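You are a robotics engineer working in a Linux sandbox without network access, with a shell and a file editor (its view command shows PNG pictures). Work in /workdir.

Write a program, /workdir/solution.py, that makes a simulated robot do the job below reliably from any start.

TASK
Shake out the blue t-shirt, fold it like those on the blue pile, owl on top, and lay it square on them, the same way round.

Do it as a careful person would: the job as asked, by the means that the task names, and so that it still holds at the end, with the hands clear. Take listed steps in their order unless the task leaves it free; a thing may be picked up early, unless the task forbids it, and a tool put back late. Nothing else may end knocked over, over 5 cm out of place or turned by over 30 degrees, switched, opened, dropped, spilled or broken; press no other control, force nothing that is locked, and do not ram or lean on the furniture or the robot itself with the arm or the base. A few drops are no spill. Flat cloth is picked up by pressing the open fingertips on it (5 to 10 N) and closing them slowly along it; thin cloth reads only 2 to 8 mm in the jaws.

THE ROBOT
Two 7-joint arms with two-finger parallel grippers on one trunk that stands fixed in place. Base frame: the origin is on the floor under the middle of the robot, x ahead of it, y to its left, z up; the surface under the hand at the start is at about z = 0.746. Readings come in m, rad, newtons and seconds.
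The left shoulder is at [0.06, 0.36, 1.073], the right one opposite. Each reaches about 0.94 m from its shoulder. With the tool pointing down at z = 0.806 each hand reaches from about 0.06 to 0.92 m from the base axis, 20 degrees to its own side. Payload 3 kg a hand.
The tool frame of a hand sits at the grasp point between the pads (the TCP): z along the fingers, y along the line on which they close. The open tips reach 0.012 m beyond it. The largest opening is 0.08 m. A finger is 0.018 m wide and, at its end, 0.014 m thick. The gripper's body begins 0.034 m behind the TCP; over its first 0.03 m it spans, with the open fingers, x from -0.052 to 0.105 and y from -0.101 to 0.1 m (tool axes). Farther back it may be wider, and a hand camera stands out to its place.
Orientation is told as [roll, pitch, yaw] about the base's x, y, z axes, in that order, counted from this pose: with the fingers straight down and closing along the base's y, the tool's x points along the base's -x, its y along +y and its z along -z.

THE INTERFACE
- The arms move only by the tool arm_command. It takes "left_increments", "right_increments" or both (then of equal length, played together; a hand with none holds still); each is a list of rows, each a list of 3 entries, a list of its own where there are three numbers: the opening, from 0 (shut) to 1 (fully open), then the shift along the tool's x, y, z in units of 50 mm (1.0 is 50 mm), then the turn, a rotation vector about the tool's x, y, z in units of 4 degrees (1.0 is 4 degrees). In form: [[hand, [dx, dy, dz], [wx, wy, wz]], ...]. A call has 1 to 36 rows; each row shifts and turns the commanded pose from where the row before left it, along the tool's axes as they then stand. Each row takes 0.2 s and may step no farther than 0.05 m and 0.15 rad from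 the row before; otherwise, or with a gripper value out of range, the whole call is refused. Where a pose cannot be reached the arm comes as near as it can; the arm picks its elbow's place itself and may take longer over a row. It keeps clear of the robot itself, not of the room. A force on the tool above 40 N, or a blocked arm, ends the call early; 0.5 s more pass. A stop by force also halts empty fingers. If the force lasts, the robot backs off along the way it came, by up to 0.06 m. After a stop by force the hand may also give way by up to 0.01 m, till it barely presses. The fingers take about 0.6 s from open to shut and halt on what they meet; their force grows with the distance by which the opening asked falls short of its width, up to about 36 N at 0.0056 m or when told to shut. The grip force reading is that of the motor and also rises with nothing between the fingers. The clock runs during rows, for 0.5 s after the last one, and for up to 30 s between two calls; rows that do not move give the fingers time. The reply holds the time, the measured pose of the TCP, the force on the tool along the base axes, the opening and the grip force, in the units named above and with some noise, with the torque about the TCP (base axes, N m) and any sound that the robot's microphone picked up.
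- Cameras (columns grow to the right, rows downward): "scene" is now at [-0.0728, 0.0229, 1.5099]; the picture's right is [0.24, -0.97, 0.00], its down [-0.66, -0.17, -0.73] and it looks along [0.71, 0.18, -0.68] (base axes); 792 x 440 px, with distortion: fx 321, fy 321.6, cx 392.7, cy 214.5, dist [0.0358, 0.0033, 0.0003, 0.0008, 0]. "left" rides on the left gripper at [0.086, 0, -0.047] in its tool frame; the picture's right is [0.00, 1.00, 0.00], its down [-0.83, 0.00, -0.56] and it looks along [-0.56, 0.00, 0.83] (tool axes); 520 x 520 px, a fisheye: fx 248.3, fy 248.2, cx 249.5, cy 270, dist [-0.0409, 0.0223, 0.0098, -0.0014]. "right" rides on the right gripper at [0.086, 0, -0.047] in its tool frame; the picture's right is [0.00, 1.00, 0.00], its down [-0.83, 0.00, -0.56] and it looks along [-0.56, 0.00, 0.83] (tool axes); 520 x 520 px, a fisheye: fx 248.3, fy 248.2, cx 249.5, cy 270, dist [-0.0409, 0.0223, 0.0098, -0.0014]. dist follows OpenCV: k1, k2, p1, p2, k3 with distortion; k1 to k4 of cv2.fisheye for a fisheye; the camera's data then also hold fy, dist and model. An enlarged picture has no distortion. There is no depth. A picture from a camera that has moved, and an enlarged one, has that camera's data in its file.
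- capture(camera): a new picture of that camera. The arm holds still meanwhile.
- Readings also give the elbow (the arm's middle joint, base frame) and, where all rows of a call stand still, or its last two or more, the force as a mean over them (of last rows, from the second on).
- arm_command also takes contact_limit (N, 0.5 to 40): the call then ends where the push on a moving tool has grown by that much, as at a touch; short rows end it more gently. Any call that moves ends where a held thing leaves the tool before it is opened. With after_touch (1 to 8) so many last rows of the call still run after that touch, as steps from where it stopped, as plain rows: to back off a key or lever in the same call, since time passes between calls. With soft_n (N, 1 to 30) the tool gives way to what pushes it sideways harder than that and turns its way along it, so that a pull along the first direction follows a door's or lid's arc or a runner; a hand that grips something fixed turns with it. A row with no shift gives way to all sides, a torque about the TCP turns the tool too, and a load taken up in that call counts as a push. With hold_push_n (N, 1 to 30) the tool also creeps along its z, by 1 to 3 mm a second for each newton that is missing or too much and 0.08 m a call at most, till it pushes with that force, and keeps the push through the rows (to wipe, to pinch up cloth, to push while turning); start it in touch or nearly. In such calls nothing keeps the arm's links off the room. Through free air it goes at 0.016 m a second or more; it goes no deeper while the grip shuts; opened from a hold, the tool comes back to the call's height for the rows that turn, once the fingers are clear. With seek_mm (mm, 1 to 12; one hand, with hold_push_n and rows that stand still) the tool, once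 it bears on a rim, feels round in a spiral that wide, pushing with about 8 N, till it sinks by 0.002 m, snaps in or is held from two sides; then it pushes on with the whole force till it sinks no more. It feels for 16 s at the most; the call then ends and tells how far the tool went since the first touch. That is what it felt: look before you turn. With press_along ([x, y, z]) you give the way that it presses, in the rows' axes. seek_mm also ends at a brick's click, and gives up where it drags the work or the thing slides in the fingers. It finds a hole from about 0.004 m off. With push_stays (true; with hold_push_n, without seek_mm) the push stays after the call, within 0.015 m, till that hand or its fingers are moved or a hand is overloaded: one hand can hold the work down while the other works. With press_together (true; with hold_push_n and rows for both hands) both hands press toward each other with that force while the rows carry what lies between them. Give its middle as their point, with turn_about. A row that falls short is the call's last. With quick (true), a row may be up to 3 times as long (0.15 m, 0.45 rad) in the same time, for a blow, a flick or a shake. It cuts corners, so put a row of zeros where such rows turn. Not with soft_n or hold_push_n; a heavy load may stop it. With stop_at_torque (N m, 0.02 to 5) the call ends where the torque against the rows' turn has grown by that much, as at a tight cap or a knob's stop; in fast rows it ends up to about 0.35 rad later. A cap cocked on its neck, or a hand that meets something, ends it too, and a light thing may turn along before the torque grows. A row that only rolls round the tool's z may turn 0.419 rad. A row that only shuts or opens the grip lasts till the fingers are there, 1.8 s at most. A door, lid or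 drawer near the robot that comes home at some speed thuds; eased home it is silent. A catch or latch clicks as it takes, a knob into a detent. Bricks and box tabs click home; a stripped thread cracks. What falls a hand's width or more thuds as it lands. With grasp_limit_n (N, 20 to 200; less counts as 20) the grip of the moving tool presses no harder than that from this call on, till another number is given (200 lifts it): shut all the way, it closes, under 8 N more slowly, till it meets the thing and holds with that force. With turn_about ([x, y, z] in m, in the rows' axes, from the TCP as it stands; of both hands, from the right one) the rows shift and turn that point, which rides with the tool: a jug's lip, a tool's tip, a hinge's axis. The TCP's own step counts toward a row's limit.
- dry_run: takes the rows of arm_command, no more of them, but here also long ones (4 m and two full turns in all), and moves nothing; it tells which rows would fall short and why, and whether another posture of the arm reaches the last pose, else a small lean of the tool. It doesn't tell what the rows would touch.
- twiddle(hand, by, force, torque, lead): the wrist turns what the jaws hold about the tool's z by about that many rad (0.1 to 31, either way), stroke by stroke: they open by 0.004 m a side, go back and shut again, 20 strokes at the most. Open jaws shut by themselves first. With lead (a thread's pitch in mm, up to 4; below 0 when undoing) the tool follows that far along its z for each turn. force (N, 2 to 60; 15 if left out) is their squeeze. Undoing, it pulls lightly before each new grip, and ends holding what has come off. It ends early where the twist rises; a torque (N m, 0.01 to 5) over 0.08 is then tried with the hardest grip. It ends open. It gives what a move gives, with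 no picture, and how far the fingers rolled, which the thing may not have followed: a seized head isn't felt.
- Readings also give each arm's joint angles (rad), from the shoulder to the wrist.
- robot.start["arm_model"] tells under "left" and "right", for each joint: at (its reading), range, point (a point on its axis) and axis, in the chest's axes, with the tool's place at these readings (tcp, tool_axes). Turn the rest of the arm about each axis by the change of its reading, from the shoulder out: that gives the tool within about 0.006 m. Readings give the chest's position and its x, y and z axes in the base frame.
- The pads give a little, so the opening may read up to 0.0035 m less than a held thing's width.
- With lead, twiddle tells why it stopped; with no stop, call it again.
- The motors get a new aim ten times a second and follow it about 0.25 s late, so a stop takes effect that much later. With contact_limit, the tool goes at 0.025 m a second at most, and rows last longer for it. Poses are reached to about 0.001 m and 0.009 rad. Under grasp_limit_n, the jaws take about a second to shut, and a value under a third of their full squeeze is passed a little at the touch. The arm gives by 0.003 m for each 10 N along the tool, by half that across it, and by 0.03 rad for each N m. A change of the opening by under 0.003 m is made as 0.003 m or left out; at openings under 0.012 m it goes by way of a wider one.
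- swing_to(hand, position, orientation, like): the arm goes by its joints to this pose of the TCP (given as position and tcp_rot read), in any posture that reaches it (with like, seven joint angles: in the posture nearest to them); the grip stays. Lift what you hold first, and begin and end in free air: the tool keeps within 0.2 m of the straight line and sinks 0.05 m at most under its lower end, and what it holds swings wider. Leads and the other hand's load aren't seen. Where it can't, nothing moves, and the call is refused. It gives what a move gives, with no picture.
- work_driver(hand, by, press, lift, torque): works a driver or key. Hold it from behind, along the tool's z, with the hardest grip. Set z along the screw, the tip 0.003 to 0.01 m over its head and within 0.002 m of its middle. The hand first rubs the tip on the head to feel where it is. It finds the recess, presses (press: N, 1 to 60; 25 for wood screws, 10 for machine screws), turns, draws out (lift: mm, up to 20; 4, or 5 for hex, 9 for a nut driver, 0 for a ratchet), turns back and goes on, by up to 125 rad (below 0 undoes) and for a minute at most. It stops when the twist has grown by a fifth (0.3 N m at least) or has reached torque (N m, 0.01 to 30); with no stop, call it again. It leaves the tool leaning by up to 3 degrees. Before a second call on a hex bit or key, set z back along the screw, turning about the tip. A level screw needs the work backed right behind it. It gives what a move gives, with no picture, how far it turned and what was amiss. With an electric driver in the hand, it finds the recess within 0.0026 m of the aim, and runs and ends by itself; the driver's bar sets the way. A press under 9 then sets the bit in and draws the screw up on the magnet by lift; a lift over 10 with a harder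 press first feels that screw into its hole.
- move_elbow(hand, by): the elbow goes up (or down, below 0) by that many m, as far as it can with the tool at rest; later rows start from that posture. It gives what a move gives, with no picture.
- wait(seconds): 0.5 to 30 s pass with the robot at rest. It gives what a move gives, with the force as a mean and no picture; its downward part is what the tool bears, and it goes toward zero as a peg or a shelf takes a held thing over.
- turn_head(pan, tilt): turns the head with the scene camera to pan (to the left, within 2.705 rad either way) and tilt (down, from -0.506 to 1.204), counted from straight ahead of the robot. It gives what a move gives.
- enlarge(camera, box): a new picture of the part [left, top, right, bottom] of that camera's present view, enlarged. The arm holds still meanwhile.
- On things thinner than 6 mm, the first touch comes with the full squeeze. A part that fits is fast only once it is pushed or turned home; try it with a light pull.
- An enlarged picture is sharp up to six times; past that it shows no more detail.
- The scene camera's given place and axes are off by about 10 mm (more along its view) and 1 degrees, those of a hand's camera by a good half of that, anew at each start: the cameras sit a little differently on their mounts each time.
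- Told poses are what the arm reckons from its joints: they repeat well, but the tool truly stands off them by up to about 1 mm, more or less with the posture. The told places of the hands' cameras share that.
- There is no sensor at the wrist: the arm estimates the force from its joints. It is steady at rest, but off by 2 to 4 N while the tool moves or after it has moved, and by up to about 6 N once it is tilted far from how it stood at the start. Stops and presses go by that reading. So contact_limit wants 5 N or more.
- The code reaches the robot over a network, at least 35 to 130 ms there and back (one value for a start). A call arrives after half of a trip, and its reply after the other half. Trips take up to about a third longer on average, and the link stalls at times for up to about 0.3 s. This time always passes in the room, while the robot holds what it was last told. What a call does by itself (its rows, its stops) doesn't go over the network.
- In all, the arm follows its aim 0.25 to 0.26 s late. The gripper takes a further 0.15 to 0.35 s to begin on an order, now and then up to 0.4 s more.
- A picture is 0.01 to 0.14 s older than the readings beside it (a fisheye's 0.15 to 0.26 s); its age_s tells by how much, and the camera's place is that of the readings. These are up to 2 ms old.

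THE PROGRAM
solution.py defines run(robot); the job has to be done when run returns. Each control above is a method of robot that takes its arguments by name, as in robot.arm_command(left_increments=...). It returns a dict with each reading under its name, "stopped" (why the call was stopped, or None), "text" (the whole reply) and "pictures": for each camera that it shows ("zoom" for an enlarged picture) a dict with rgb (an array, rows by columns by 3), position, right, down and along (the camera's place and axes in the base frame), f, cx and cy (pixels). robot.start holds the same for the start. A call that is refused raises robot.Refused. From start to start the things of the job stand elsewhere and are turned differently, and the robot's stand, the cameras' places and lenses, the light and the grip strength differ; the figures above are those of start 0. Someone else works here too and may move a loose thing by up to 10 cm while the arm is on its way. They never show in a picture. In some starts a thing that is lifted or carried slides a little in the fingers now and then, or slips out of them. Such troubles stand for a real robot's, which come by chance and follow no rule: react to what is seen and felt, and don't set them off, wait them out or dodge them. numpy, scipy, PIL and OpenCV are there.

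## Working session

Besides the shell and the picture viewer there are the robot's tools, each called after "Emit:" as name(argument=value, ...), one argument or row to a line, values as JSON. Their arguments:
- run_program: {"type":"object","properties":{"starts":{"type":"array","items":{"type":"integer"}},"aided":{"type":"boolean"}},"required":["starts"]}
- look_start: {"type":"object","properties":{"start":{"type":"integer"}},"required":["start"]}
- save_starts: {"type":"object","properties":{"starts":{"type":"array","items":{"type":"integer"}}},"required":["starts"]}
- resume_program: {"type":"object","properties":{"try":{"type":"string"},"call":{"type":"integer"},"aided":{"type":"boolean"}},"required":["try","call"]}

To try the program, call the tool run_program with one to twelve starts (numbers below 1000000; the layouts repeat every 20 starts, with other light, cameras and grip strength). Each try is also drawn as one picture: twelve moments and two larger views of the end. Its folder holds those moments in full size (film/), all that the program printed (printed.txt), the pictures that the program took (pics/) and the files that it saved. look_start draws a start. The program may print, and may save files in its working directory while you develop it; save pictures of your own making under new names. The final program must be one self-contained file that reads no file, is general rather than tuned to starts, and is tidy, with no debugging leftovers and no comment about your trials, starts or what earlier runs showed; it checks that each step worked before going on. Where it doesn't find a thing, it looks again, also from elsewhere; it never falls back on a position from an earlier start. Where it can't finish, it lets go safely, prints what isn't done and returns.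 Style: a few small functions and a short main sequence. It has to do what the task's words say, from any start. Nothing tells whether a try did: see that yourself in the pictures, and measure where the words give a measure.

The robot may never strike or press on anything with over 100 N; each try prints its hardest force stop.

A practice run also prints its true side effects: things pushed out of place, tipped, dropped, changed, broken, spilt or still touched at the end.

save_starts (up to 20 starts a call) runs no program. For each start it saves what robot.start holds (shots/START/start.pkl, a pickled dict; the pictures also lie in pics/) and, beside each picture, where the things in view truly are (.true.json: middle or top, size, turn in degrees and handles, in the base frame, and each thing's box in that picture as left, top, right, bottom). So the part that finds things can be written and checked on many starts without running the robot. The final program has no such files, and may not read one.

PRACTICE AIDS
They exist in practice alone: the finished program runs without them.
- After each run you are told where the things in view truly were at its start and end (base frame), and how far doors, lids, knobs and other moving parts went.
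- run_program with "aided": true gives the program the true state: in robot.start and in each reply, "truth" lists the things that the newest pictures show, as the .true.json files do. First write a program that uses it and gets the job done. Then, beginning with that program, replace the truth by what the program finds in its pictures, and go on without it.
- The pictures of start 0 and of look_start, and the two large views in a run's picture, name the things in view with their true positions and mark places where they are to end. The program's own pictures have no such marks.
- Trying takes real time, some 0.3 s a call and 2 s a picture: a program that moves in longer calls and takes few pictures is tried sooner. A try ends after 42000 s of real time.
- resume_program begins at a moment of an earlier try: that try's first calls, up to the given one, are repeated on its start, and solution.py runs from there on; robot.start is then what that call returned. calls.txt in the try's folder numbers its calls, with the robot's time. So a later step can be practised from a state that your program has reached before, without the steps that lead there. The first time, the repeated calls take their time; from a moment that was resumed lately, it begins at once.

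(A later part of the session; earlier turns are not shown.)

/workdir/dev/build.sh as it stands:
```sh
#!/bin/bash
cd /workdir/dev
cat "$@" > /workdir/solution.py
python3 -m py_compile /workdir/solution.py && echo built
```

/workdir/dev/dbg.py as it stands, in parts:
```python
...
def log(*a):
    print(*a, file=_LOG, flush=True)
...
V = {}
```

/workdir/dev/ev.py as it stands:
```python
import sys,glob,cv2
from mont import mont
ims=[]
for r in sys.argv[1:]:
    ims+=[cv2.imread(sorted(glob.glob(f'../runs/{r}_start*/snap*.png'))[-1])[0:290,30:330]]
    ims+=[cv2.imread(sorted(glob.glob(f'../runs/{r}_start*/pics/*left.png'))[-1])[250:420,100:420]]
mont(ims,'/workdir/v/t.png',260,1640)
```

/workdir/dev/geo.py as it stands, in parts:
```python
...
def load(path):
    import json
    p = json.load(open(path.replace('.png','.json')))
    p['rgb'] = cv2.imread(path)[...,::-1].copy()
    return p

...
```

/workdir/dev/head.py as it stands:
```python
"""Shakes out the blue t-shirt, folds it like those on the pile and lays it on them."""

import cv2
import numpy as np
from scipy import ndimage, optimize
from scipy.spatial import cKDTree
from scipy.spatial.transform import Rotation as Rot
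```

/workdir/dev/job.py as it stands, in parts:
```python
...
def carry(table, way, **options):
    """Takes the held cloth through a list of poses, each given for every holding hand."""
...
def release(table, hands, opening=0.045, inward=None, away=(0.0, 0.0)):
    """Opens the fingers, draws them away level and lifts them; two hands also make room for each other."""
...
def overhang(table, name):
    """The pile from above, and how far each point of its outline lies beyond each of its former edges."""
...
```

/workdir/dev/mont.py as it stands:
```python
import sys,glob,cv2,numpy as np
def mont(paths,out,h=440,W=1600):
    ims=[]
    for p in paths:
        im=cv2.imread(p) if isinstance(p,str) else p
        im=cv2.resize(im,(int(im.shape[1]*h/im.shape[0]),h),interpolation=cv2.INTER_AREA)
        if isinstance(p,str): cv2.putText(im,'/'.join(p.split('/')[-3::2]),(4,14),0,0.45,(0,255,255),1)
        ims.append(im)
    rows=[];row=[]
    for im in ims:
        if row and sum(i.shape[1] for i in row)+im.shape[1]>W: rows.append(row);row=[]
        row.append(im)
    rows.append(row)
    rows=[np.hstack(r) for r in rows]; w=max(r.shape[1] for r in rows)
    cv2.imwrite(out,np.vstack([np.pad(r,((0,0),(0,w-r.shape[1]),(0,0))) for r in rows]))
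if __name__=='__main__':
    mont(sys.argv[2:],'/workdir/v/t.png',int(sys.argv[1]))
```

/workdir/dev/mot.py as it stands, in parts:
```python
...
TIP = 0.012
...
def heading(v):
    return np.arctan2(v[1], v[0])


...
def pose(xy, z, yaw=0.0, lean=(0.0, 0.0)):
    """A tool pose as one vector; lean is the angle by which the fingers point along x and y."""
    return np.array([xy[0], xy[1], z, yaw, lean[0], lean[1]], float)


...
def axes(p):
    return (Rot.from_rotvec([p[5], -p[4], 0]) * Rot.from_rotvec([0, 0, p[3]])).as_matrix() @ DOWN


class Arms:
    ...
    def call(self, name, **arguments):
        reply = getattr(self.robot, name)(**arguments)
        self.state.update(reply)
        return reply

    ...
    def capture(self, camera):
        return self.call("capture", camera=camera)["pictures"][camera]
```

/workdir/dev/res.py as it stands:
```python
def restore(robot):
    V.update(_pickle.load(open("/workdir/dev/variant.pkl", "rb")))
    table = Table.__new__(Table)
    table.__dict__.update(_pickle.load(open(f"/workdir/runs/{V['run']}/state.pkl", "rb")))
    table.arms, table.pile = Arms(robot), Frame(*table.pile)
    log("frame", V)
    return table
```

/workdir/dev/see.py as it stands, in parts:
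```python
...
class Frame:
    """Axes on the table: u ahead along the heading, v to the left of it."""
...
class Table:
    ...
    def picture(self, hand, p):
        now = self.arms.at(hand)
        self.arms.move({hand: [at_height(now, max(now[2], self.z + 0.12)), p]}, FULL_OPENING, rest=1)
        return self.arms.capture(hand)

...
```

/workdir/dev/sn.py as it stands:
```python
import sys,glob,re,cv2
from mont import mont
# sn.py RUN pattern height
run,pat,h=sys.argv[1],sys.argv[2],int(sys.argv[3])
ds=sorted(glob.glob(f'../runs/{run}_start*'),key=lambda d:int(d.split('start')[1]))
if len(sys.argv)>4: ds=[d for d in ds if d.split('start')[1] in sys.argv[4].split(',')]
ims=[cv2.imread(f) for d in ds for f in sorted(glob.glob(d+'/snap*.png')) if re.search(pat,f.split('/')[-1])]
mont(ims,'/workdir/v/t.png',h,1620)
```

View /workdir/v/t.png

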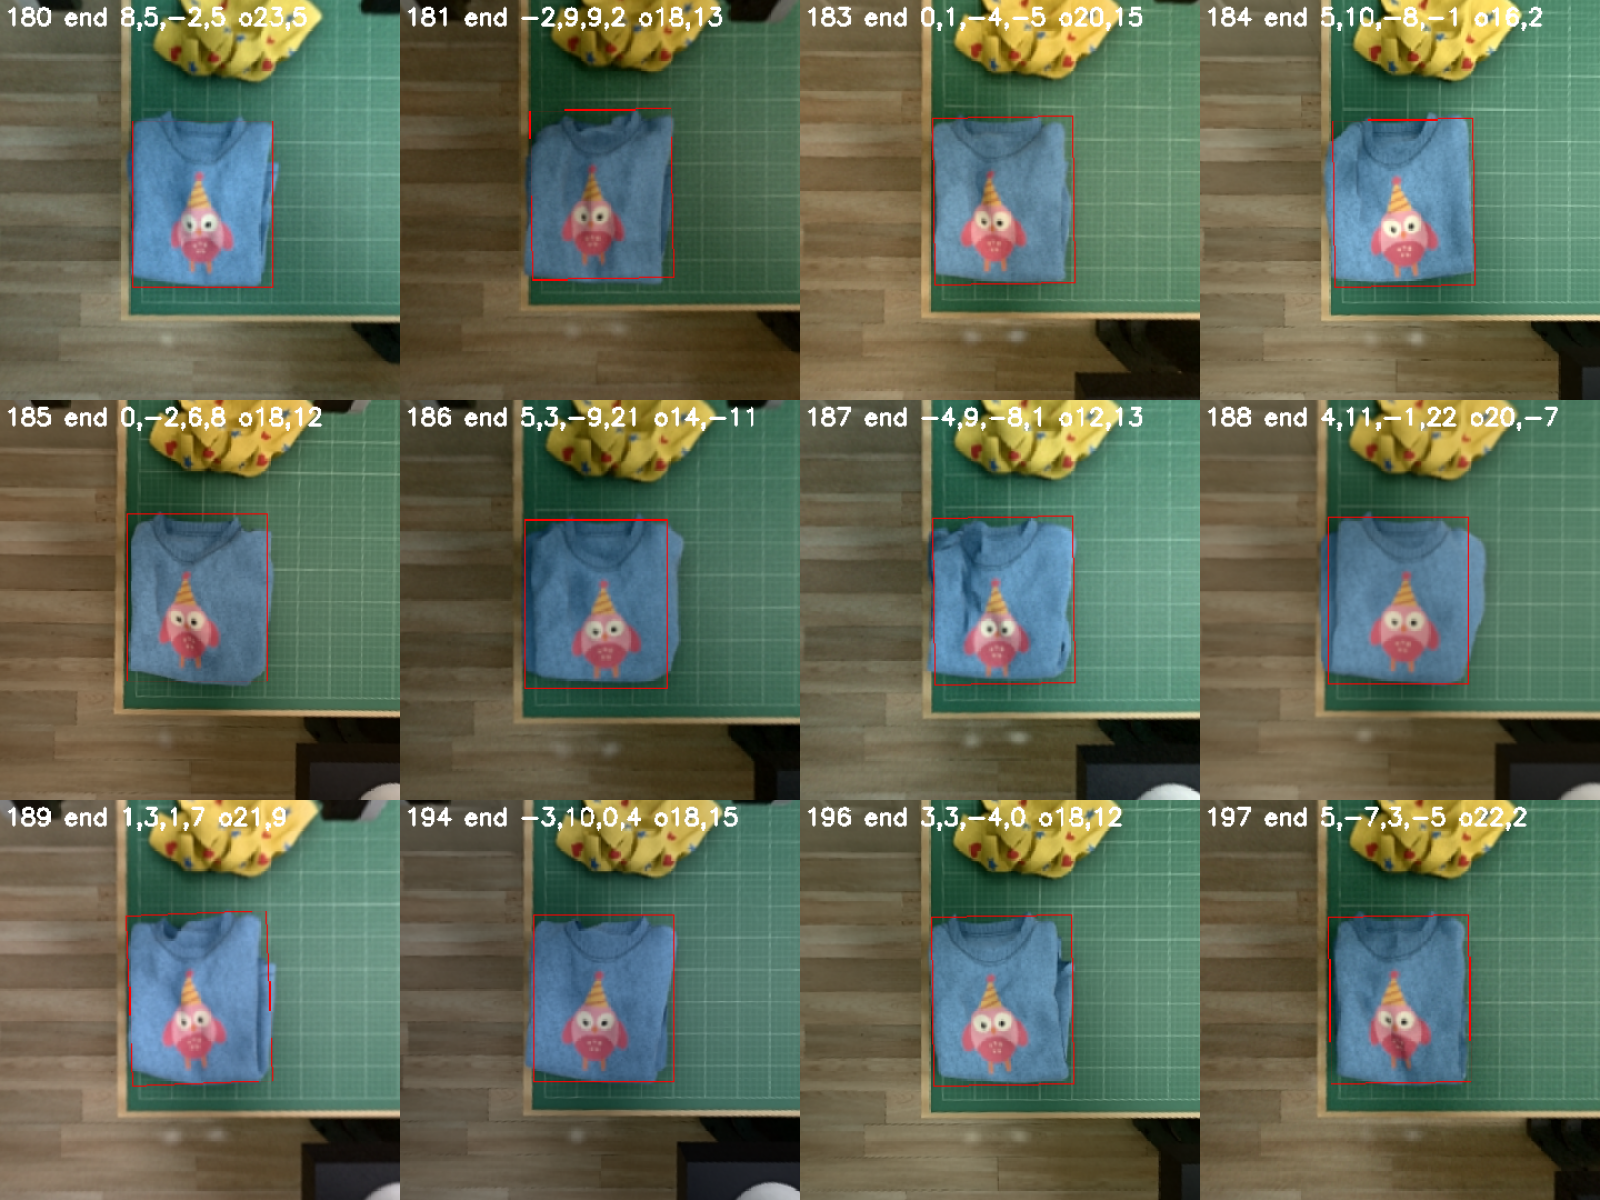

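```bash
cd /workdir/dev; cat res.py setv.py x45.py; tail -32 ../runs/049_start188/log.txt | cut -c1-170;  tail -32 ../runs/049_start186/log.txt | cut -c1-170 | head -16; nproc
```

```text
def restore(robot):
    V.update(_pickle.load(open("/workdir/dev/variant.pkl", "rb")))
    table = Table.__new__(Table)
    table.__dict__.update(_pickle.load(open(f"/workdir/runs/{V['run']}/state.pkl", "rb")))
    table.arms, table.pile = Arms(robot), Frame(*table.pile)
    log("frame", V)
    return table
import sys,pickle
V=eval('dict('+sys.argv[1]+')'); V.setdefault('name',' '.join(f'{k}{v}' for k,v in V.items() if k!='run'))
pickle.dump(V,open('/workdir/dev/variant.pkl','wb')); print(V)

def run(robot):
    table = restore(robot)
    lay_on_pile(table)
    overhang(table, "u" + str(V.get("u")))
    table.picture("left", pose(table.pile(0.0, -0.2), table.top + 0.1, np.pi / 2, (0, 0.2)))
[130 arm 45s t=279]  l:0.413,0.173,0.762 0.04,0.00,-0.12 F0,1,2 w67.6 e1.34 q0.1,0.4,0.3
[131 arm 48s t=280]  l:0.413,0.173,0.760 0.04,0.00,-0.12 F-2,4,5 w67.9 e1.34 q0.1,0.4,0.3
[132 arm 25s t=281]  l:0.413,0.173,0.760 0.04,0.00,-0.12 F-2,2,6 w67.6 e1.34 q0.1,0.4,0.3
[133 arm 54s t=283]  l:0.415,0.146,0.761 0.03,0.01,-0.12 F2,3,7 w12.1 e1.33 q0.2,0.4,0.3
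[134 arm 98s t=285]  l:0.415,0.145,0.761 0.03,0.01,-0.13 F1,-0,4 w9.0 e1.33 q0.2,0.4,0.3
grab [9.0]
[135 arm 76s t=289]  l:0.419,0.452,0.794 0.03,-0.00,-0.11 F0,-0,1 w9.0 e1.37 q-0.7,0.2,0.4
[136 arm 67s t=292]  l:0.414,0.725,0.808 0.02,0.00,-0.00 F-1,1,3 w8.7 e1.33 q-1.0,0.4,0.1
[137 arm 44s t=294]  l:0.414,0.754,0.807 0.02,-0.00,-0.00 F1,-0,0 w67.9 e1.33 q-1.0,0.4,0.1
[138 arm 21s t=296]  l:0.413,0.753,0.917 0.02,0.00,-0.00 F1,0,1 w67.9 e1.37 q-1.0,0.2,0.2
[139 arm 2s t=298]  l:0.477,0.671,1.103 -0.01,-0.29,0.01 F1,-1,1 w79.7 e1.39 q-0.8,0.0,0.2
[140 cap 1s t=298] taken
snap 15 laid 1,19,-4,15 o20,4
[141 arm 2s t=302]  l:0.415,0.815,0.874 -1.57,-0.00,-0.30 F0,1,2 w39.7 e1.31 q-1.2,0.5,0.3
[142 arm 33s t=307]  l:0.415,0.796,0.875 -1.56,-0.00,-0.30 F-1,2,1 w39.7 e1.32 q-1.2,0.5,0.3
[143 arm 2s t=311]  l:0.476,0.672,1.102 -0.00,-0.30,0.01 F1,-1,1 w79.7 e1.39 q-0.8,0.0,0.3
[144 cap 1s t=311] taken
snap 16 laid 2,11,-1,21 o19,-6
[145 arm 1s t=313]  l:0.342,0.651,0.856 0.00,-0.00,-0.00 F1,1,0 w79.7 e1.39 q-0.9,0.0,0.1
[146 arm 94s t=321]  l:0.397,0.698,0.856 0.00,0.01,-0.00 F1,2,-0 w79.7 e1.37 q-1.0,0.2,0.2
[147 arm 41s t=324]  l:0.347,0.697,0.855 -0.01,-0.00,0.01 F1,2,0 w79.7 e1.38 q-1.0,0.1,0.1
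[148 arm 1s t=327]  l:0.477,0.533,1.104 -0.00,-0.30,0.00 F0,0,2 w79.7 e1.40 q-0.8,-0.2,0.4
[149 cap 1s t=327] taken
[150 arm 1s t=329]  l:0.477,0.672,1.102 0.00,-0.30,-0.00 F0,1,1 w79.7 e1.38 q-0.9,0.1,0.3
[151 cap 1s t=329] taken
snap 17 end 4,11,-1,22 o20,-7
OWL [0.37008647 0.6639529  0.80570836] [0.34859201 0.67049145] 0.7832280243421675
[152 arm 2s t=332]  l:0.417,0.471,0.884 1.57,-0.00,0.20 F-0,-0,0 w79.7 e1.39 q-0.9,-0.2,0.7
[153 cap 1s t=332] taken
TROUBLE the shirt doesn't lie square on the pile
[154 arm 1s t=333]  l:0.417,0.471,0.884 1.57,-0.00,0.20 F-0,-0,0 w45.0 e1.39 q-0.9,-0.2,0.7 r:0.420,-0.375,1.042 0.00,0.00,-0.00 F0,-1,1 w45.0 e1.37 q-0.6,-0.6,0.5
[155 arm 1s t=335]  l:0.416,0.471,0.994 1.57,-0.00,0.20 F3,-0,1 w45.0 e1.38 q-0.8,-0.5,0.5 r:0.420,-0.375,1.152 0.00,0.00,-0.00 F1,1,1 w45.0 e1.36 q-0.6,-0.7,0.5
[135 arm 12s t=300]  l:0.414,0.186,0.770 0.03,0.00,-0.12 F0,-0,-1 w67.7 e1.35 q0.2,0.3,0.3
[136 arm 50s t=302]  l:0.414,0.186,0.759 0.03,0.00,-0.11 F-2,0,5 w67.7 e1.34 q0.2,0.4,0.3
[137 arm 28s t=302]  l:0.414,0.186,0.760 0.03,0.00,-0.12 F-1,1,3 w67.7 e1.34 q0.2,0.4,0.3
[138 arm 61s t=305]  l:0.415,0.158,0.760 0.02,0.00,-0.12 F-1,-0,4 w12.9 e1.34 q0.3,0.4,0.2
[139 arm 24s t=306]  l:0.416,0.158,0.760 0.02,0.01,-0.12 F1,-1,4 w8.2 e1.34 q0.3,0.4,0.3
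grab [8.2]
[140 arm 78s t=310]  l:0.420,0.550,0.794 0.03,-0.00,-0.11 F0,-1,0 w8.2 e1.36 q-0.5,0.3,0.1
[141 arm 100s t=314]  l:0.416,0.832,0.805 0.02,0.00,-0.00 F-0,-0,2 w8.2 e1.30 q-0.8,0.6,-0.1
[142 arm 60s t=316]  l:0.414,0.861,0.804 0.02,0.00,-0.01 F1,-2,-1 w68.0 e1.29 q-0.8,0.6,-0.1
[143 arm 28s t=317]  l:0.414,0.860,0.913 0.02,-0.00,-0.01 F1,1,-2 w68.0 e1.33 q-0.8,0.4,-0.2
[144 arm 1s t=320]  l:0.476,0.771,1.102 -0.00,-0.30,0.01 F-1,1,-2 w79.9 e1.36 q-0.6,0.2,-0.2
[145 cap 1s t=320] taken
snap 16 laid 3,17,-6,15 o12,5
[146 arm 2s t=323]  l:0.411,0.914,0.872 -1.56,0.01,-0.30 F2,1,0 w39.8 e1.26 q-1.1,0.7,0.0
[147 arm 43s t=328]  l:0.412,0.898,0.872 -1.57,0.00,-0.30 F0,1,-2 w39.8 e1.27 q-1.1,0.7,0.0
[148 arm 2s t=332]  l:0.478,0.773,1.103 -0.00,-0.31,0.00 F-1,0,1 w79.9 e1.36 q-0.6,0.2,-0.2
2
```

```bash
cd /workdir/dev && python3 sn.py 049 'strip|packet|laid' 265 186,188,187
```

```text
(no output)
```

View /workdir/v/t.png

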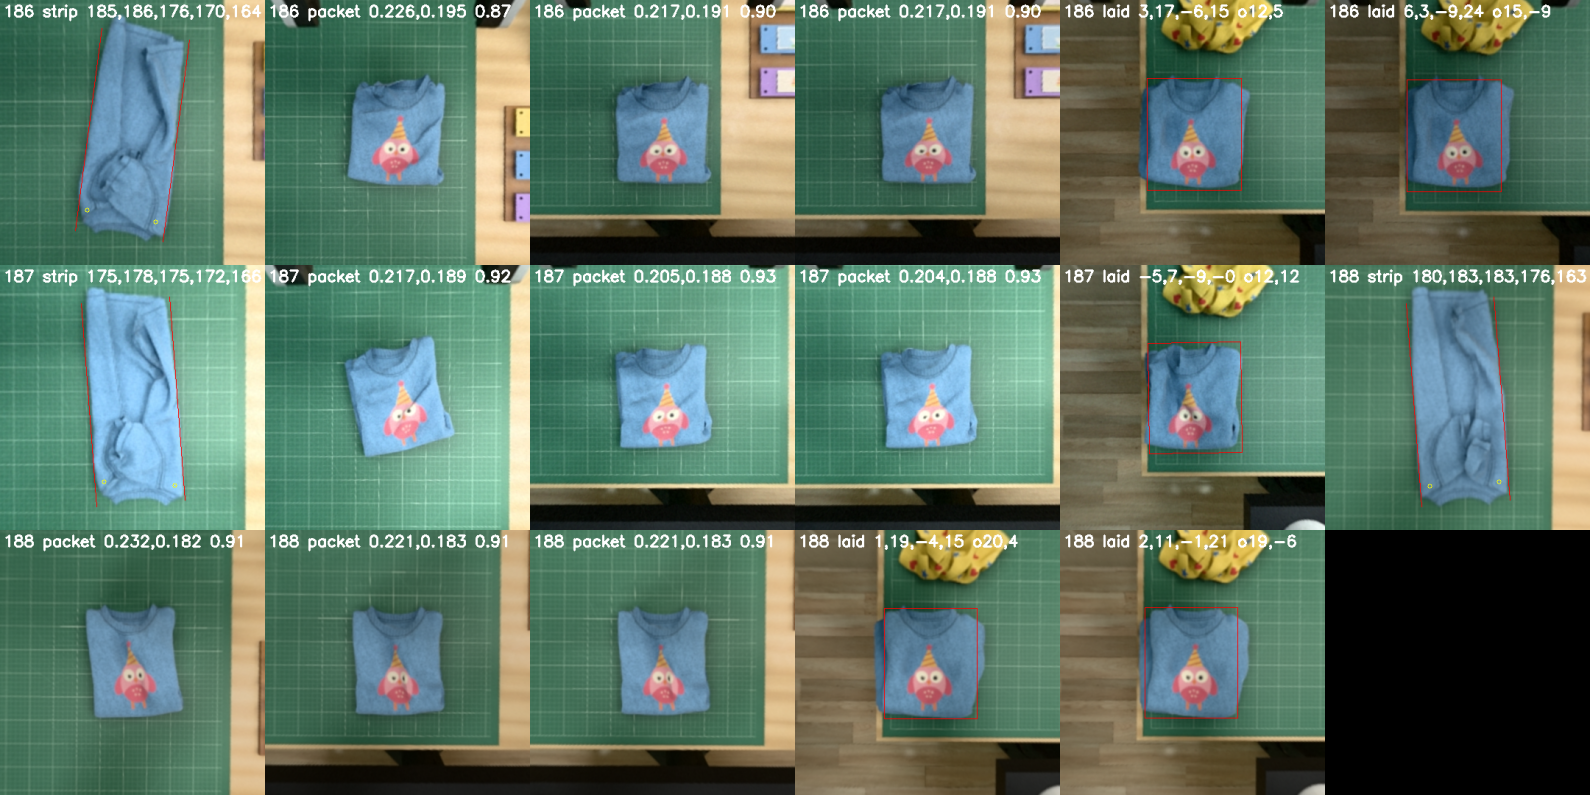

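```bash
cd /workdir/dev && grep GRIP ../runs/049_start188/log.txt ../runs/049_start186/log.txt; cat > x50.py <<'EOF'

def piles(table, tag):
    log("PILE", tag, [(t["middle"] if "middle" in t else t.get("position"), t.get("turn") or t.get("yaw_deg")) for t in table.arms.state.get("truth", []) if t["name"].startswith("folded")])

def run(robot):
    table = restore(robot)
    table.arms.opening["left"] = 0.0
    u, inner = V["u"], V["inner"]
    def hand(on, v, z, lean=-0.12):
        return {"left": pose(on(u, v), z + TIP, on.angle, lean * on.axes[1])}
    pile, top, side = Frame(table.pile(0.006, 0), table.pile.angle + 0.025), table.top, -table.pile_size[1] / 2
    way = [hand(pile, v, top + z, lean) for v, z, lean in eval(V["way"])]
    if V.get("film"):
        table.arms.call("turn_head", pan=float(heading(table.pile.origin)), tilt=0.75)
        for k, p in enumerate(way):
            carry(table, [p], step=0.025)
            table.arms.call("enlarge", camera="scene", box=[310, 150, 510, 300]); piles(table, k)
            table.arms.capture("left")
    else:
        carry(table, way, step=V.get("step", 0.025))
    release(table, ["left"], 0.068, -pile.axes[1])
    overhang(table, V["name"])
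    piles(table, "end")
    table.picture("left", pose(table.pile(0.0, -0.2), table.top + 0.1, np.pi / 2, (0, 0.2)))
EOF
python3 -c "
import json,glob
f=glob.glob('/workdir/shots/*/*/*.true.json')+glob.glob('/workdir/shots/*/*.true.json')
for g in f:
    d=json.load(open(g)); d=d if isinstance(d,list) else d.get('things',d)
    x=[t for t in d if 'folded' in t['name']]
    if x: print(x); break
"
python3 setv.py 'run="049_start188",u=-0.0085,inner=0.036,film=1,name="base",way="(side-0.075,0.045,-.12),(side-0.02,0.093,-.12),(side+0.025,0.093,-.12),(-0.02,0.093,-.12),(0.017,0.052,-.06),(inner+0.018,0.012,0)"'; ./build.sh head.py mot.py vis.py see.py unf.py dbg.py job.py res.py x50.py
```

```text
../runs/049_start188/log.txt:GRIP -0.008453761302453386
../runs/049_start186/log.txt:GRIP -0.006433708517287098
{'run': '049_start188', 'u': -0.0085, 'inner': 0.036, 'film': 1, 'name': 'base', 'way': '(side-0.075,0.045,-.12),(side-0.02,0.093,-.12),(side+0.025,0.093,-.12),(-0.02,0.093,-.12),(0.017,0.052,-.06),(inner+0.018,0.012,0)'}
built
```

```bash
cd /workdir/dev && f=$(find ../shots -name "*.true.json" | head -1); head -c 900 $f; python3 - <<'EOF'
s=open('x50.py').read()
s=s.replace('''[(t["middle"] if "middle" in t else t.get("position"), t.get("turn") or t.get("yaw_deg")) for''','''[[v for k, v in t.items() if k[:3] in ("mid", "cen", "pos", "tur", "yaw")] for''')
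open('x50.py','w').write(s)
EOF
./build.sh head.py mot.py vis.py see.py unf.py dbg.py job.py res.py x50.py
```

```text
{"time_s": 0.0, "things": [{"name": "blue t-shirt", "centre": [0.691, -0.021, 0.774], "corners": [[0.583, 0.014, 0.746], [0.755, -0.131, 0.75], [0.795, -0.05, 0.744], [0.606, 0.066, 0.745]], "top_z": 0.853, "own_corners": [[0.613, -0.038, 0.743], [0.683, -0.019, 0.743], [0.754, -0.112, 0.743], [0.625, 0.047, 0.743]], "lies_open": 0.2, "neck": [0.777, -0.031, 0.747], "box": [383, 190, 440, 240]}, {"name": "purple album page", "centre": [0.574, -0.305, 0.756], "size": [0.126, 0.058, 0.006], "yaw": -90.0, "tilt": 0, "foot_top_z": [0.753, 0.759], "box": [475, 239, 516, 254]}, {"name": "blue album page", "centre": [0.662, -0.305, 0.756], "size": [0.126, 0.058, 0.006], "yaw": -90.0, "tilt": 0, "foot_top_z": [0.753, 0.759], "box": [471, 220, 508, 235]}, {"name": "yellow album page", "centre": [0.75, -0.305, 0.756], "size": [0.126, 0.058, 0.006], "yaw": -90.0, "tilt": 0, "foot_top_z": [0.753, 0.built
```

Emit:
resume_program(
  try="049_start188",
  call=135,
  aided=true,
)

```text
start 188: the program ran to its end; ended at 307 s after 25 calls; force stops 0; side effects: none; picture: runs/050_start188/film.png
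truly, at the start (base frame, m): blue t-shirt middle [0.668, 0.06, 0.774], its own corners (two of the hem, then the upper outer ends) [[0.589, 0.053, 0.743], [0.661, 0.063, 0.743], [0.719, -0.038, 0.743], [0.611, 0.135, 0.743]], the middle of its top edge [0.752, 0.039, 0.747], 21% lying open; blue album page middle [0.612, -0.255, 0.756], turned -90.0 degrees; purple album page middle [0.524, -0.255, 0.756], turned -90.0 degrees; spacer strip middle [0.662, -0.35, 0.755], turned -90.0 degrees; yellow album page middle [0.7, -0.255, 0.756], turned -90.0 degrees; spacer strip middle [0.662, -0.4, 0.755], turned -90.0 degrees; spacer strip middle [0.662, -0.45, 0.755], turned -90.0 degrees; album back cover middle [0.552, -0.45, 0.767], turned -90.0 degrees; album leaflet middle [0.913, -0.45, 0.873], turned -90.0 degrees
truly, at the end (base frame, m): blue t-shirt middle [0.413, 0.667, 0.799], its own corners (two of the hem, then the upper outer ends) [[0.488, 0.73, 0.789], [0.476, 0.604, 0.8], [0.422, 0.6, 0.808], [0.427, 0.65, 0.8]], the middle of its top edge [0.526, 0.684, 0.785], 29% lying open; folded blue t-shirt middle [0.419, 0.671, 0.773], turned -89.0 degrees; folded blue t-shirt middle [0.429, 0.675, 0.752], turned -91.0 degrees; yellow napkin middle [0.662, 0.634, 0.766], its own corners [[0.687, 0.73, 0.768], [0.654, 0.629, 0.742], [0.716, 0.534, 0.742], [0.728, 0.7, 0.742]], 29% lying open; purple album page middle [0.524, -0.255, 0.756], turned -90.0 degrees; album back cover middle [0.552, -0.45, 0.767], turned -90.0 degrees; blue album page middle [0.612, -0.255, 0.756], turned -90.0 degrees; spacer strip middle [0.662, -0.4, 0.755], turned -90.0 degrees; spacer strip middle [0.662, -0.35, 0.755], turned -90.0 degrees; spacer strip middle [0.662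, -0.45, 0.755], turned -90.0 degrees; yellow album page middle [0.7, -0.255, 0.756], turned -90.0 degrees
```

```bash
cd /workdir/dev; grep -E "PILE|snap" ../runs/050_start188/log.txt; ls ../runs/050_start188/pics | grep png | tr '\n' ' '; cat > fv.py <<'EOF'
import sys,glob,cv2
from mont import mont
d=glob.glob(f'../runs/{sys.argv[1]}_start*')[0]
z=[cv2.imread(f) for f in sorted(glob.glob(d+'/pics/*zoom*.png'))]
l=[cv2.imread(f) for f in sorted(glob.glob(d+'/pics/*left.png'))]
mont(z+l[-8:],'/workdir/v/t.png',390,1620)
EOF
python3 fv.py 050
```

```text
PILE 0 [[[0.419, 0.67, 0.773], -89.0], [[0.429, 0.675, 0.752], -91.0]]
PILE 1 [[[0.419, 0.67, 0.773], -89.0], [[0.429, 0.675, 0.752], -91.0]]
PILE 2 [[[0.419, 0.67, 0.773], -89.0], [[0.429, 0.675, 0.752], -91.0]]
PILE 3 [[[0.419, 0.67, 0.773], -89.0], [[0.429, 0.675, 0.752], -91.0]]
PILE 4 [[[0.419, 0.671, 0.773], -89.0], [[0.429, 0.675, 0.752], -91.0]]
PILE 5 [[[0.419, 0.671, 0.773], -89.0], [[0.429, 0.675, 0.752], -91.0]]
snap 1 base 4,5,-7,22 o20,7
PILE end [[[0.419, 0.671, 0.773], -89.0], [[0.429, 0.675, 0.752], -91.0]]
172_zoom.png 173_left.png 175_zoom.png 176_left.png 178_zoom.png 179_left.png 181_zoom.png 182_left.png 185_zoom.png 186_left.png 188_zoom.png 189_left.png 193_left.png 195_left.png 
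```

View /workdir/v/t.png

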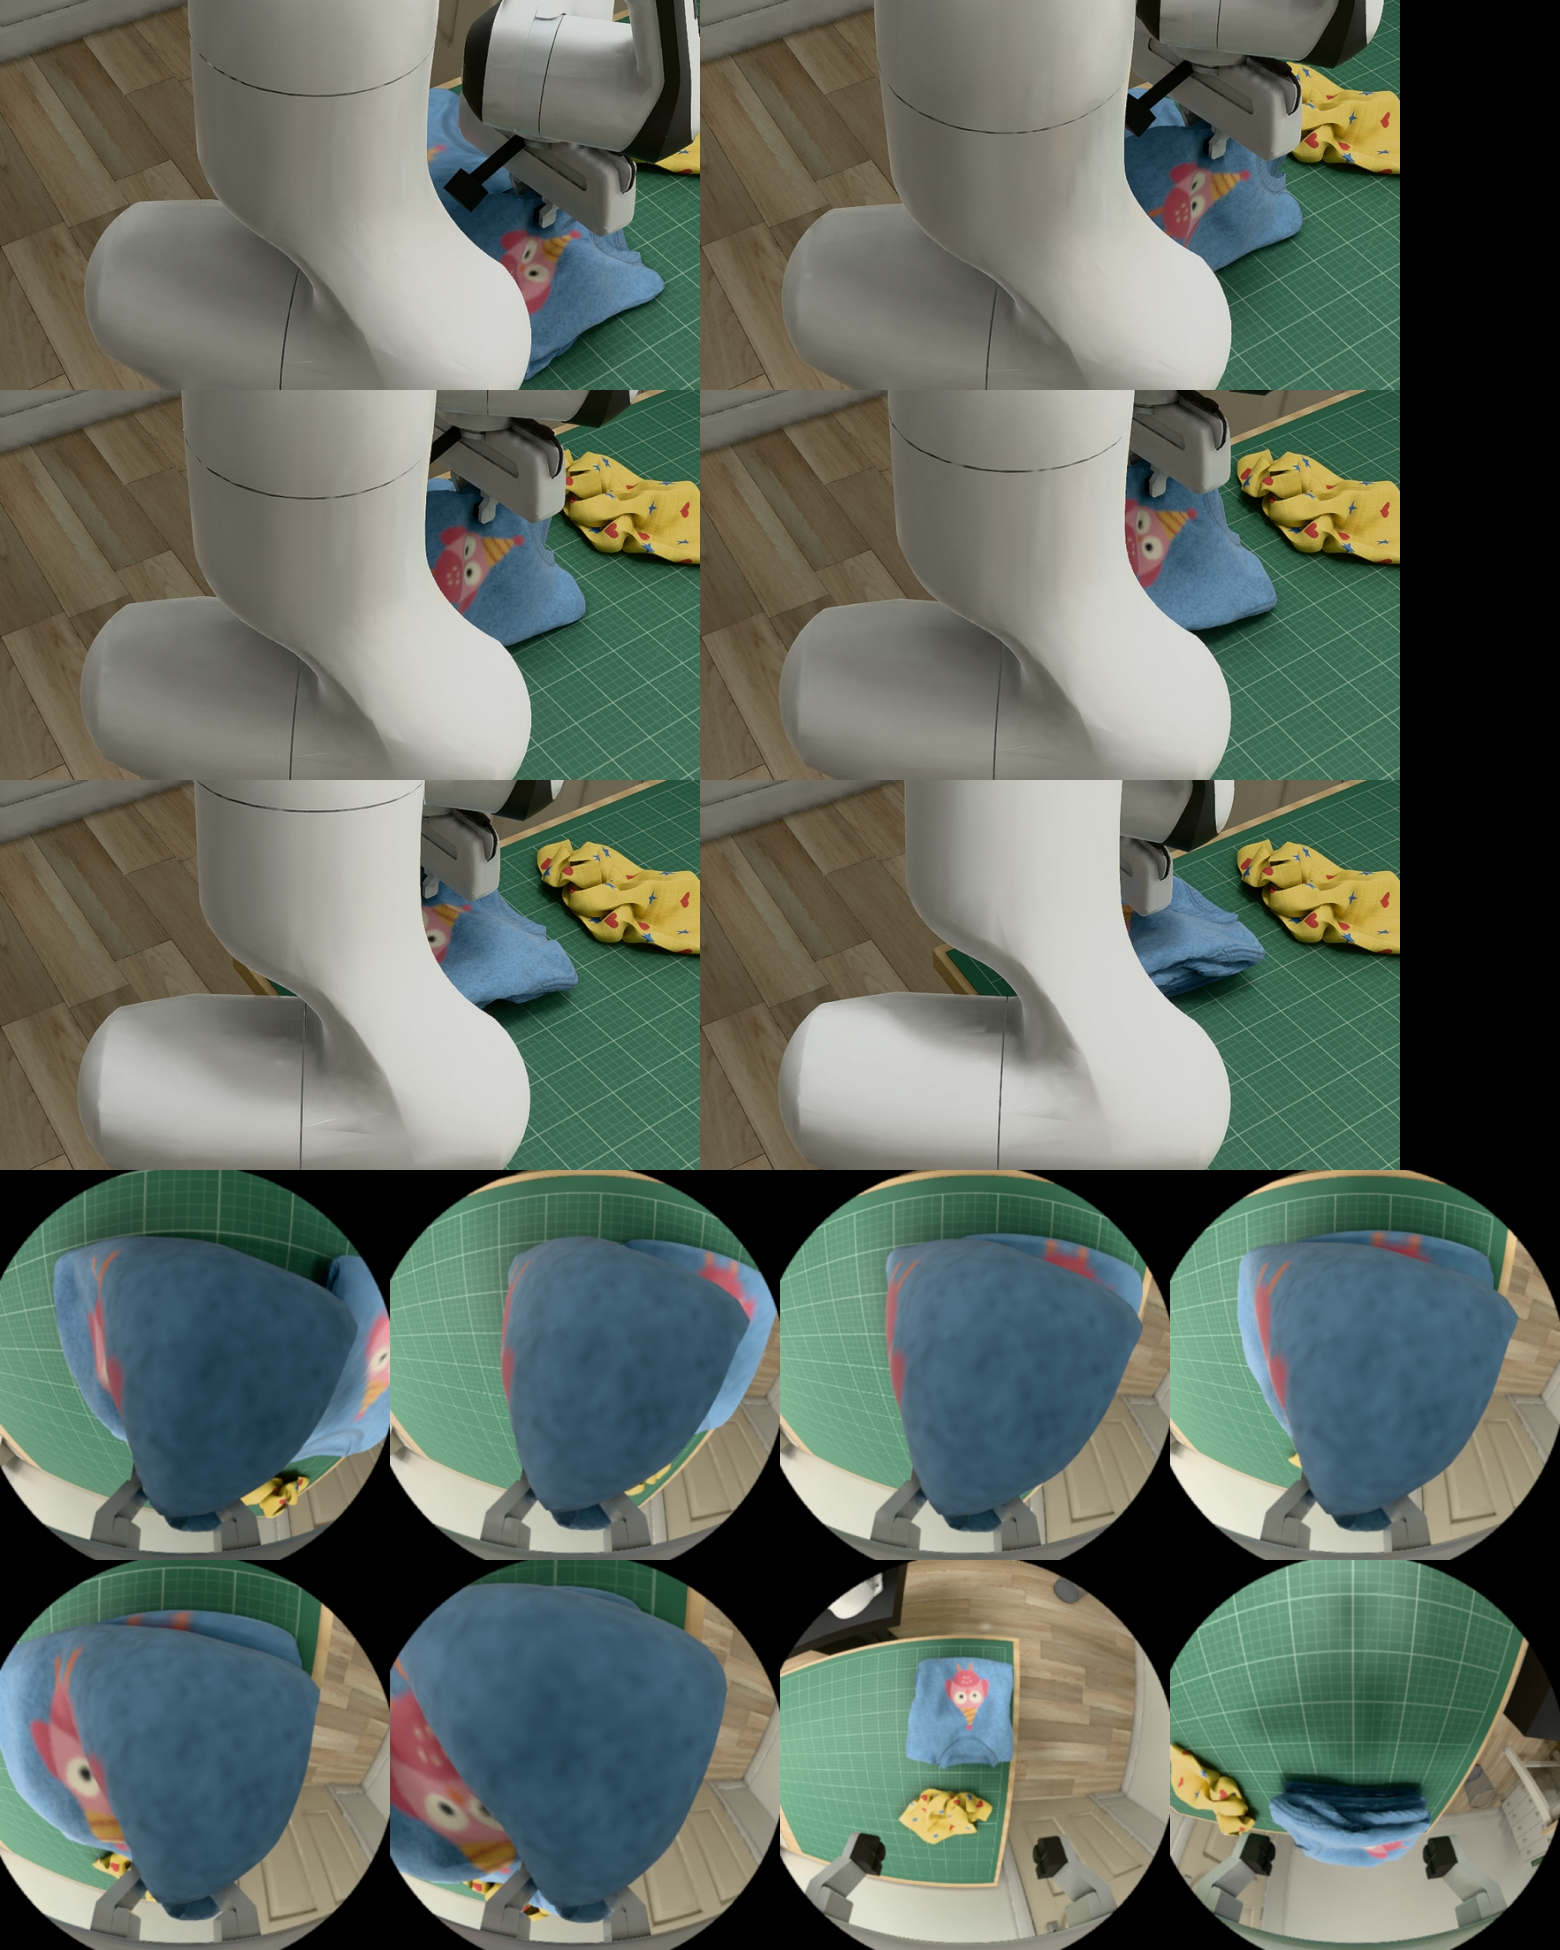

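```bash
cd /workdir/dev && python3 setv.py 'run="049_start188",u=-0.0085,inner=0.036,name="orig",way="(side-0.02,0.093,-.12),(-0.02,0.093,-.12),(inner+0.018,0.012,0)"'
```

```text
{'run': '049_start188', 'u': -0.0085, 'inner': 0.036, 'name': 'orig', 'way': '(side-0.02,0.093,-.12),(-0.02,0.093,-.12),(inner+0.018,0.012,0)'}
```

Emit:
resume_program(
  try="049_start188",
  call=135,
  aided=true,
)

```text
start 188: the program ran to its end; ended at 302 s after 7 calls; force stops 0; side effects: none; picture: runs/051_start188/film.png
truly, at the start (base frame, m): blue t-shirt middle [0.668, 0.06, 0.774], its own corners (two of the hem, then the upper outer ends) [[0.589, 0.053, 0.743], [0.661, 0.063, 0.743], [0.719, -0.038, 0.743], [0.611, 0.135, 0.743]], the middle of its top edge [0.752, 0.039, 0.747], 21% lying open; blue album page middle [0.612, -0.255, 0.756], turned -90.0 degrees; purple album page middle [0.524, -0.255, 0.756], turned -90.0 degrees; spacer strip middle [0.662, -0.35, 0.755], turned -90.0 degrees; yellow album page middle [0.7, -0.255, 0.756], turned -90.0 degrees; spacer strip middle [0.662, -0.4, 0.755], turned -90.0 degrees; spacer strip middle [0.662, -0.45, 0.755], turned -90.0 degrees; album back cover middle [0.552, -0.45, 0.767], turned -90.0 degrees; album leaflet middle [0.913, -0.45, 0.873], turned -90.0 degrees
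truly, at the end (base frame, m): blue t-shirt middle [0.412, 0.664, 0.793], its own corners (two of the hem, then the upper outer ends) [[0.488, 0.728, 0.789], [0.472, 0.59, 0.782], [0.418, 0.591, 0.788], [0.424, 0.647, 0.801]], the middle of its top edge [0.524, 0.68, 0.785], 29% lying open; folded blue t-shirt middle [0.428, 0.682, 0.752], turned -92.0 degrees; yellow napkin middle [0.662, 0.634, 0.766], its own corners [[0.687, 0.73, 0.768], [0.654, 0.629, 0.742], [0.716, 0.534, 0.742], [0.728, 0.7, 0.742]], 29% lying open; purple album page middle [0.524, -0.255, 0.756], turned -90.0 degrees; album back cover middle [0.552, -0.45, 0.767], turned -90.0 degrees; blue album page middle [0.612, -0.255, 0.756], turned -90.0 degrees; spacer strip middle [0.662, -0.4, 0.755], turned -90.0 degrees; spacer strip middle [0.662, -0.35, 0.755], turned -90.0 degrees; spacer strip middle [0.662, -0.45, 0.755], turned -90.0 degrees; yellow album page middle [0.7, -0.255, 0.756], turned -90.0 degrees
```

```bash
cd /workdir/dev && python3 setv.py 'run="049_start188",u=-0.0085,inner=0.036,name="slow",step=0.012,way="(side-0.02,0.093,-.12),(-0.02,0.093,-.12),(inner+0.018,0.012,0)"'
```

```text
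{'run': '049_start188', 'u': -0.0085, 'inner': 0.036, 'name': 'slow', 'step': 0.012, 'way': '(side-0.02,0.093,-.12),(-0.02,0.093,-.12),(inner+0.018,0.012,0)'}
```

Emit:
resume_program(
  try="049_start188",
  call=135,
  aided=true,
)

```text
start 188: the program ran to its end; ended at 305 s after 7 calls; force stops 0; side effects: none; picture: runs/052_start188/film.png
truly, at the start (base frame, m): blue t-shirt middle [0.668, 0.06, 0.774], its own corners (two of the hem, then the upper outer ends) [[0.589, 0.053, 0.743], [0.661, 0.063, 0.743], [0.719, -0.038, 0.743], [0.611, 0.135, 0.743]], the middle of its top edge [0.752, 0.039, 0.747], 21% lying open; blue album page middle [0.612, -0.255, 0.756], turned -90.0 degrees; purple album page middle [0.524, -0.255, 0.756], turned -90.0 degrees; spacer strip middle [0.662, -0.35, 0.755], turned -90.0 degrees; yellow album page middle [0.7, -0.255, 0.756], turned -90.0 degrees; spacer strip middle [0.662, -0.4, 0.755], turned -90.0 degrees; spacer strip middle [0.662, -0.45, 0.755], turned -90.0 degrees; album back cover middle [0.552, -0.45, 0.767], turned -90.0 degrees; album leaflet middle [0.913, -0.45, 0.873], turned -90.0 degrees
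truly, at the end (base frame, m): blue t-shirt middle [0.414, 0.666, 0.799], its own corners (two of the hem, then the upper outer ends) [[0.489, 0.729, 0.789], [0.477, 0.602, 0.8], [0.423, 0.601, 0.808], [0.426, 0.65, 0.801]], the middle of its top edge [0.526, 0.682, 0.785], 29% lying open; folded blue t-shirt middle [0.419, 0.671, 0.773], turned -89.0 degrees; folded blue t-shirt middle [0.429, 0.675, 0.752], turned -91.0 degrees; yellow napkin middle [0.662, 0.634, 0.766], its own corners [[0.687, 0.73, 0.768], [0.654, 0.629, 0.742], [0.716, 0.534, 0.742], [0.728, 0.7, 0.742]], 29% lying open; purple album page middle [0.524, -0.255, 0.756], turned -90.0 degrees; album back cover middle [0.552, -0.45, 0.767], turned -90.0 degrees; blue album page middle [0.612, -0.255, 0.756], turned -90.0 degrees; spacer strip middle [0.662, -0.4, 0.755], turned -90.0 degrees; spacer strip middle [0.662, -0.35, 0.755], turned -90.0 degrees; spacer strip middle [0.662, -0.45, 0.755], turned -90.0 degrees; yellow album page middle [0.7, -0.255, 0.756], turned -90.0 degrees
```

```bash
cd /workdir/dev; grep -hE "PILE|snap" ../runs/05[12]_start188/log.txt
```

```text
snap 1 orig -1,21,-5,15 o19,5
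PILE end [[[0.416, 0.705, 0.773], -90.0], [[0.428, 0.682, 0.752], -92.0]]
snap 1 slow 4,3,-7,24 o21,6
PILE end [[[0.419, 0.671, 0.773], -89.0], [[0.429, 0.675, 0.752], -91.0]]
```

```bash
cd /workdir/dev; python3 setv.py 'run="049_start188",u=-0.0085,inner=0.036,name="h75",step=0.008,way="(side-0.03,0.075,-.12),(-0.01,0.075,-.12),(inner+0.018,0.012,0)"'
```

```text
{'run': '049_start188', 'u': -0.0085, 'inner': 0.036, 'name': 'h75', 'step': 0.008, 'way': '(side-0.03,0.075,-.12),(-0.01,0.075,-.12),(inner+0.018,0.012,0)'}
```

Emit:
resume_program(
  try="049_start188",
  call=135,
  aided=true,
)

```text
start 188: the program ran to its end; ended at 308 s after 8 calls; force stops 0; side effects: none; picture: runs/053_start188/film.png
truly, at the start (base frame, m): blue t-shirt middle [0.668, 0.06, 0.774], its own corners (two of the hem, then the upper outer ends) [[0.589, 0.053, 0.743], [0.661, 0.063, 0.743], [0.719, -0.038, 0.743], [0.611, 0.135, 0.743]], the middle of its top edge [0.752, 0.039, 0.747], 21% lying open; blue album page middle [0.612, -0.255, 0.756], turned -90.0 degrees; purple album page middle [0.524, -0.255, 0.756], turned -90.0 degrees; spacer strip middle [0.662, -0.35, 0.755], turned -90.0 degrees; yellow album page middle [0.7, -0.255, 0.756], turned -90.0 degrees; spacer strip middle [0.662, -0.4, 0.755], turned -90.0 degrees; spacer strip middle [0.662, -0.45, 0.755], turned -90.0 degrees; album back cover middle [0.552, -0.45, 0.767], turned -90.0 degrees; album leaflet middle [0.913, -0.45, 0.873], turned -90.0 degrees
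truly, at the end (base frame, m): blue t-shirt middle [0.412, 0.675, 0.799], its own corners (two of the hem, then the upper outer ends) [[0.488, 0.73, 0.789], [0.462, 0.649, 0.798], [0.415, 0.636, 0.803], [0.426, 0.657, 0.819]], the middle of its top edge [0.522, 0.681, 0.785], 26% lying open; folded blue t-shirt middle [0.419, 0.671, 0.773], turned -89.0 degrees; folded blue t-shirt middle [0.429, 0.675, 0.752], turned -91.0 degrees; yellow napkin middle [0.662, 0.634, 0.766], its own corners [[0.687, 0.73, 0.768], [0.654, 0.629, 0.742], [0.716, 0.534, 0.742], [0.728, 0.7, 0.742]], 29% lying open; purple album page middle [0.524, -0.255, 0.756], turned -90.0 degrees; album back cover middle [0.552, -0.45, 0.767], turned -90.0 degrees; blue album page middle [0.612, -0.255, 0.756], turned -90.0 degrees; spacer strip middle [0.662, -0.4, 0.755], turned -90.0 degrees; spacer strip middle [0.662, -0.35, 0.755], turned -90.0 degrees; spacer strip middle [0.662, -0.45, 0.755], turned -90.0 degrees; yellow album page middle [0.7, -0.255, 0.756], turned -90.0 degrees
```

```bash
cd /workdir/dev && python3 setv.py 'run="049_start188",u=-0.0085,inner=0.036,name="lean",step=0.012,way="(side-0.02,0.1,-.7),(-0.02,0.1,-.7),(inner+0.01,0.05,-.4),(inner+0.018,0.012,0)"'
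```

```text
{'run': '049_start188', 'u': -0.0085, 'inner': 0.036, 'name': 'lean', 'step': 0.012, 'way': '(side-0.02,0.1,-.7),(-0.02,0.1,-.7),(inner+0.01,0.05,-.4),(inner+0.018,0.012,0)'}
```

Emit:
resume_program(
  try="049_start188",
  call=135,
  aided=true,
)

```text
start 188: the program ran to its end; ended at 305 s after 7 calls; force stops 0; side effects: none; picture: runs/054_start188/film.png
truly, at the start (base frame, m): blue t-shirt middle [0.668, 0.06, 0.774], its own corners (two of the hem, then the upper outer ends) [[0.589, 0.053, 0.743], [0.661, 0.063, 0.743], [0.719, -0.038, 0.743], [0.611, 0.135, 0.743]], the middle of its top edge [0.752, 0.039, 0.747], 21% lying open; blue album page middle [0.612, -0.255, 0.756], turned -90.0 degrees; purple album page middle [0.524, -0.255, 0.756], turned -90.0 degrees; spacer strip middle [0.662, -0.35, 0.755], turned -90.0 degrees; yellow album page middle [0.7, -0.255, 0.756], turned -90.0 degrees; spacer strip middle [0.662, -0.4, 0.755], turned -90.0 degrees; spacer strip middle [0.662, -0.45, 0.755], turned -90.0 degrees; album back cover middle [0.552, -0.45, 0.767], turned -90.0 degrees; album leaflet middle [0.913, -0.45, 0.873], turned -90.0 degrees
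truly, at the end (base frame, m): blue t-shirt middle [0.414, 0.657, 0.793], its own corners (two of the hem, then the upper outer ends) [[0.486, 0.724, 0.788], [0.471, 0.566, 0.764], [0.415, 0.56, 0.78], [0.429, 0.644, 0.797]], the middle of its top edge [0.525, 0.685, 0.785], 31% lying open; folded blue t-shirt middle [0.428, 0.678, 0.752], turned -92.0 degrees; yellow napkin middle [0.662, 0.634, 0.766], its own corners [[0.687, 0.73, 0.768], [0.654, 0.629, 0.742], [0.716, 0.534, 0.742], [0.728, 0.7, 0.742]], 29% lying open; purple album page middle [0.524, -0.255, 0.756], turned -90.0 degrees; album back cover middle [0.552, -0.45, 0.767], turned -90.0 degrees; blue album page middle [0.612, -0.255, 0.756], turned -90.0 degrees; spacer strip middle [0.662, -0.4, 0.755], turned -90.0 degrees; spacer strip middle [0.662, -0.35, 0.755], turned -90.0 degrees; spacer strip middle [0.662, -0.45, 0.755], turned -90.0 degrees; yellow album page middle [0.7, -0.255, 0.756], turned -90.0 degrees
```

```bash
cd /workdir/dev; grep -hE "PILE|snap" ../runs/05[34]_start188/log.txt; python3 ev.py 051 052 053 054
```

```text
snap 1 h75 -2,3,-7,-8 o19,8
PILE end [[[0.419, 0.671, 0.773], -89.0], [[0.429, 0.675, 0.752], -91.0]]
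snap 1 lean 7,3,-10,30 o22,5
PILE end [[[0.418, 0.678, 0.773], -90.0], [[0.428, 0.678, 0.752], -92.0]]
```

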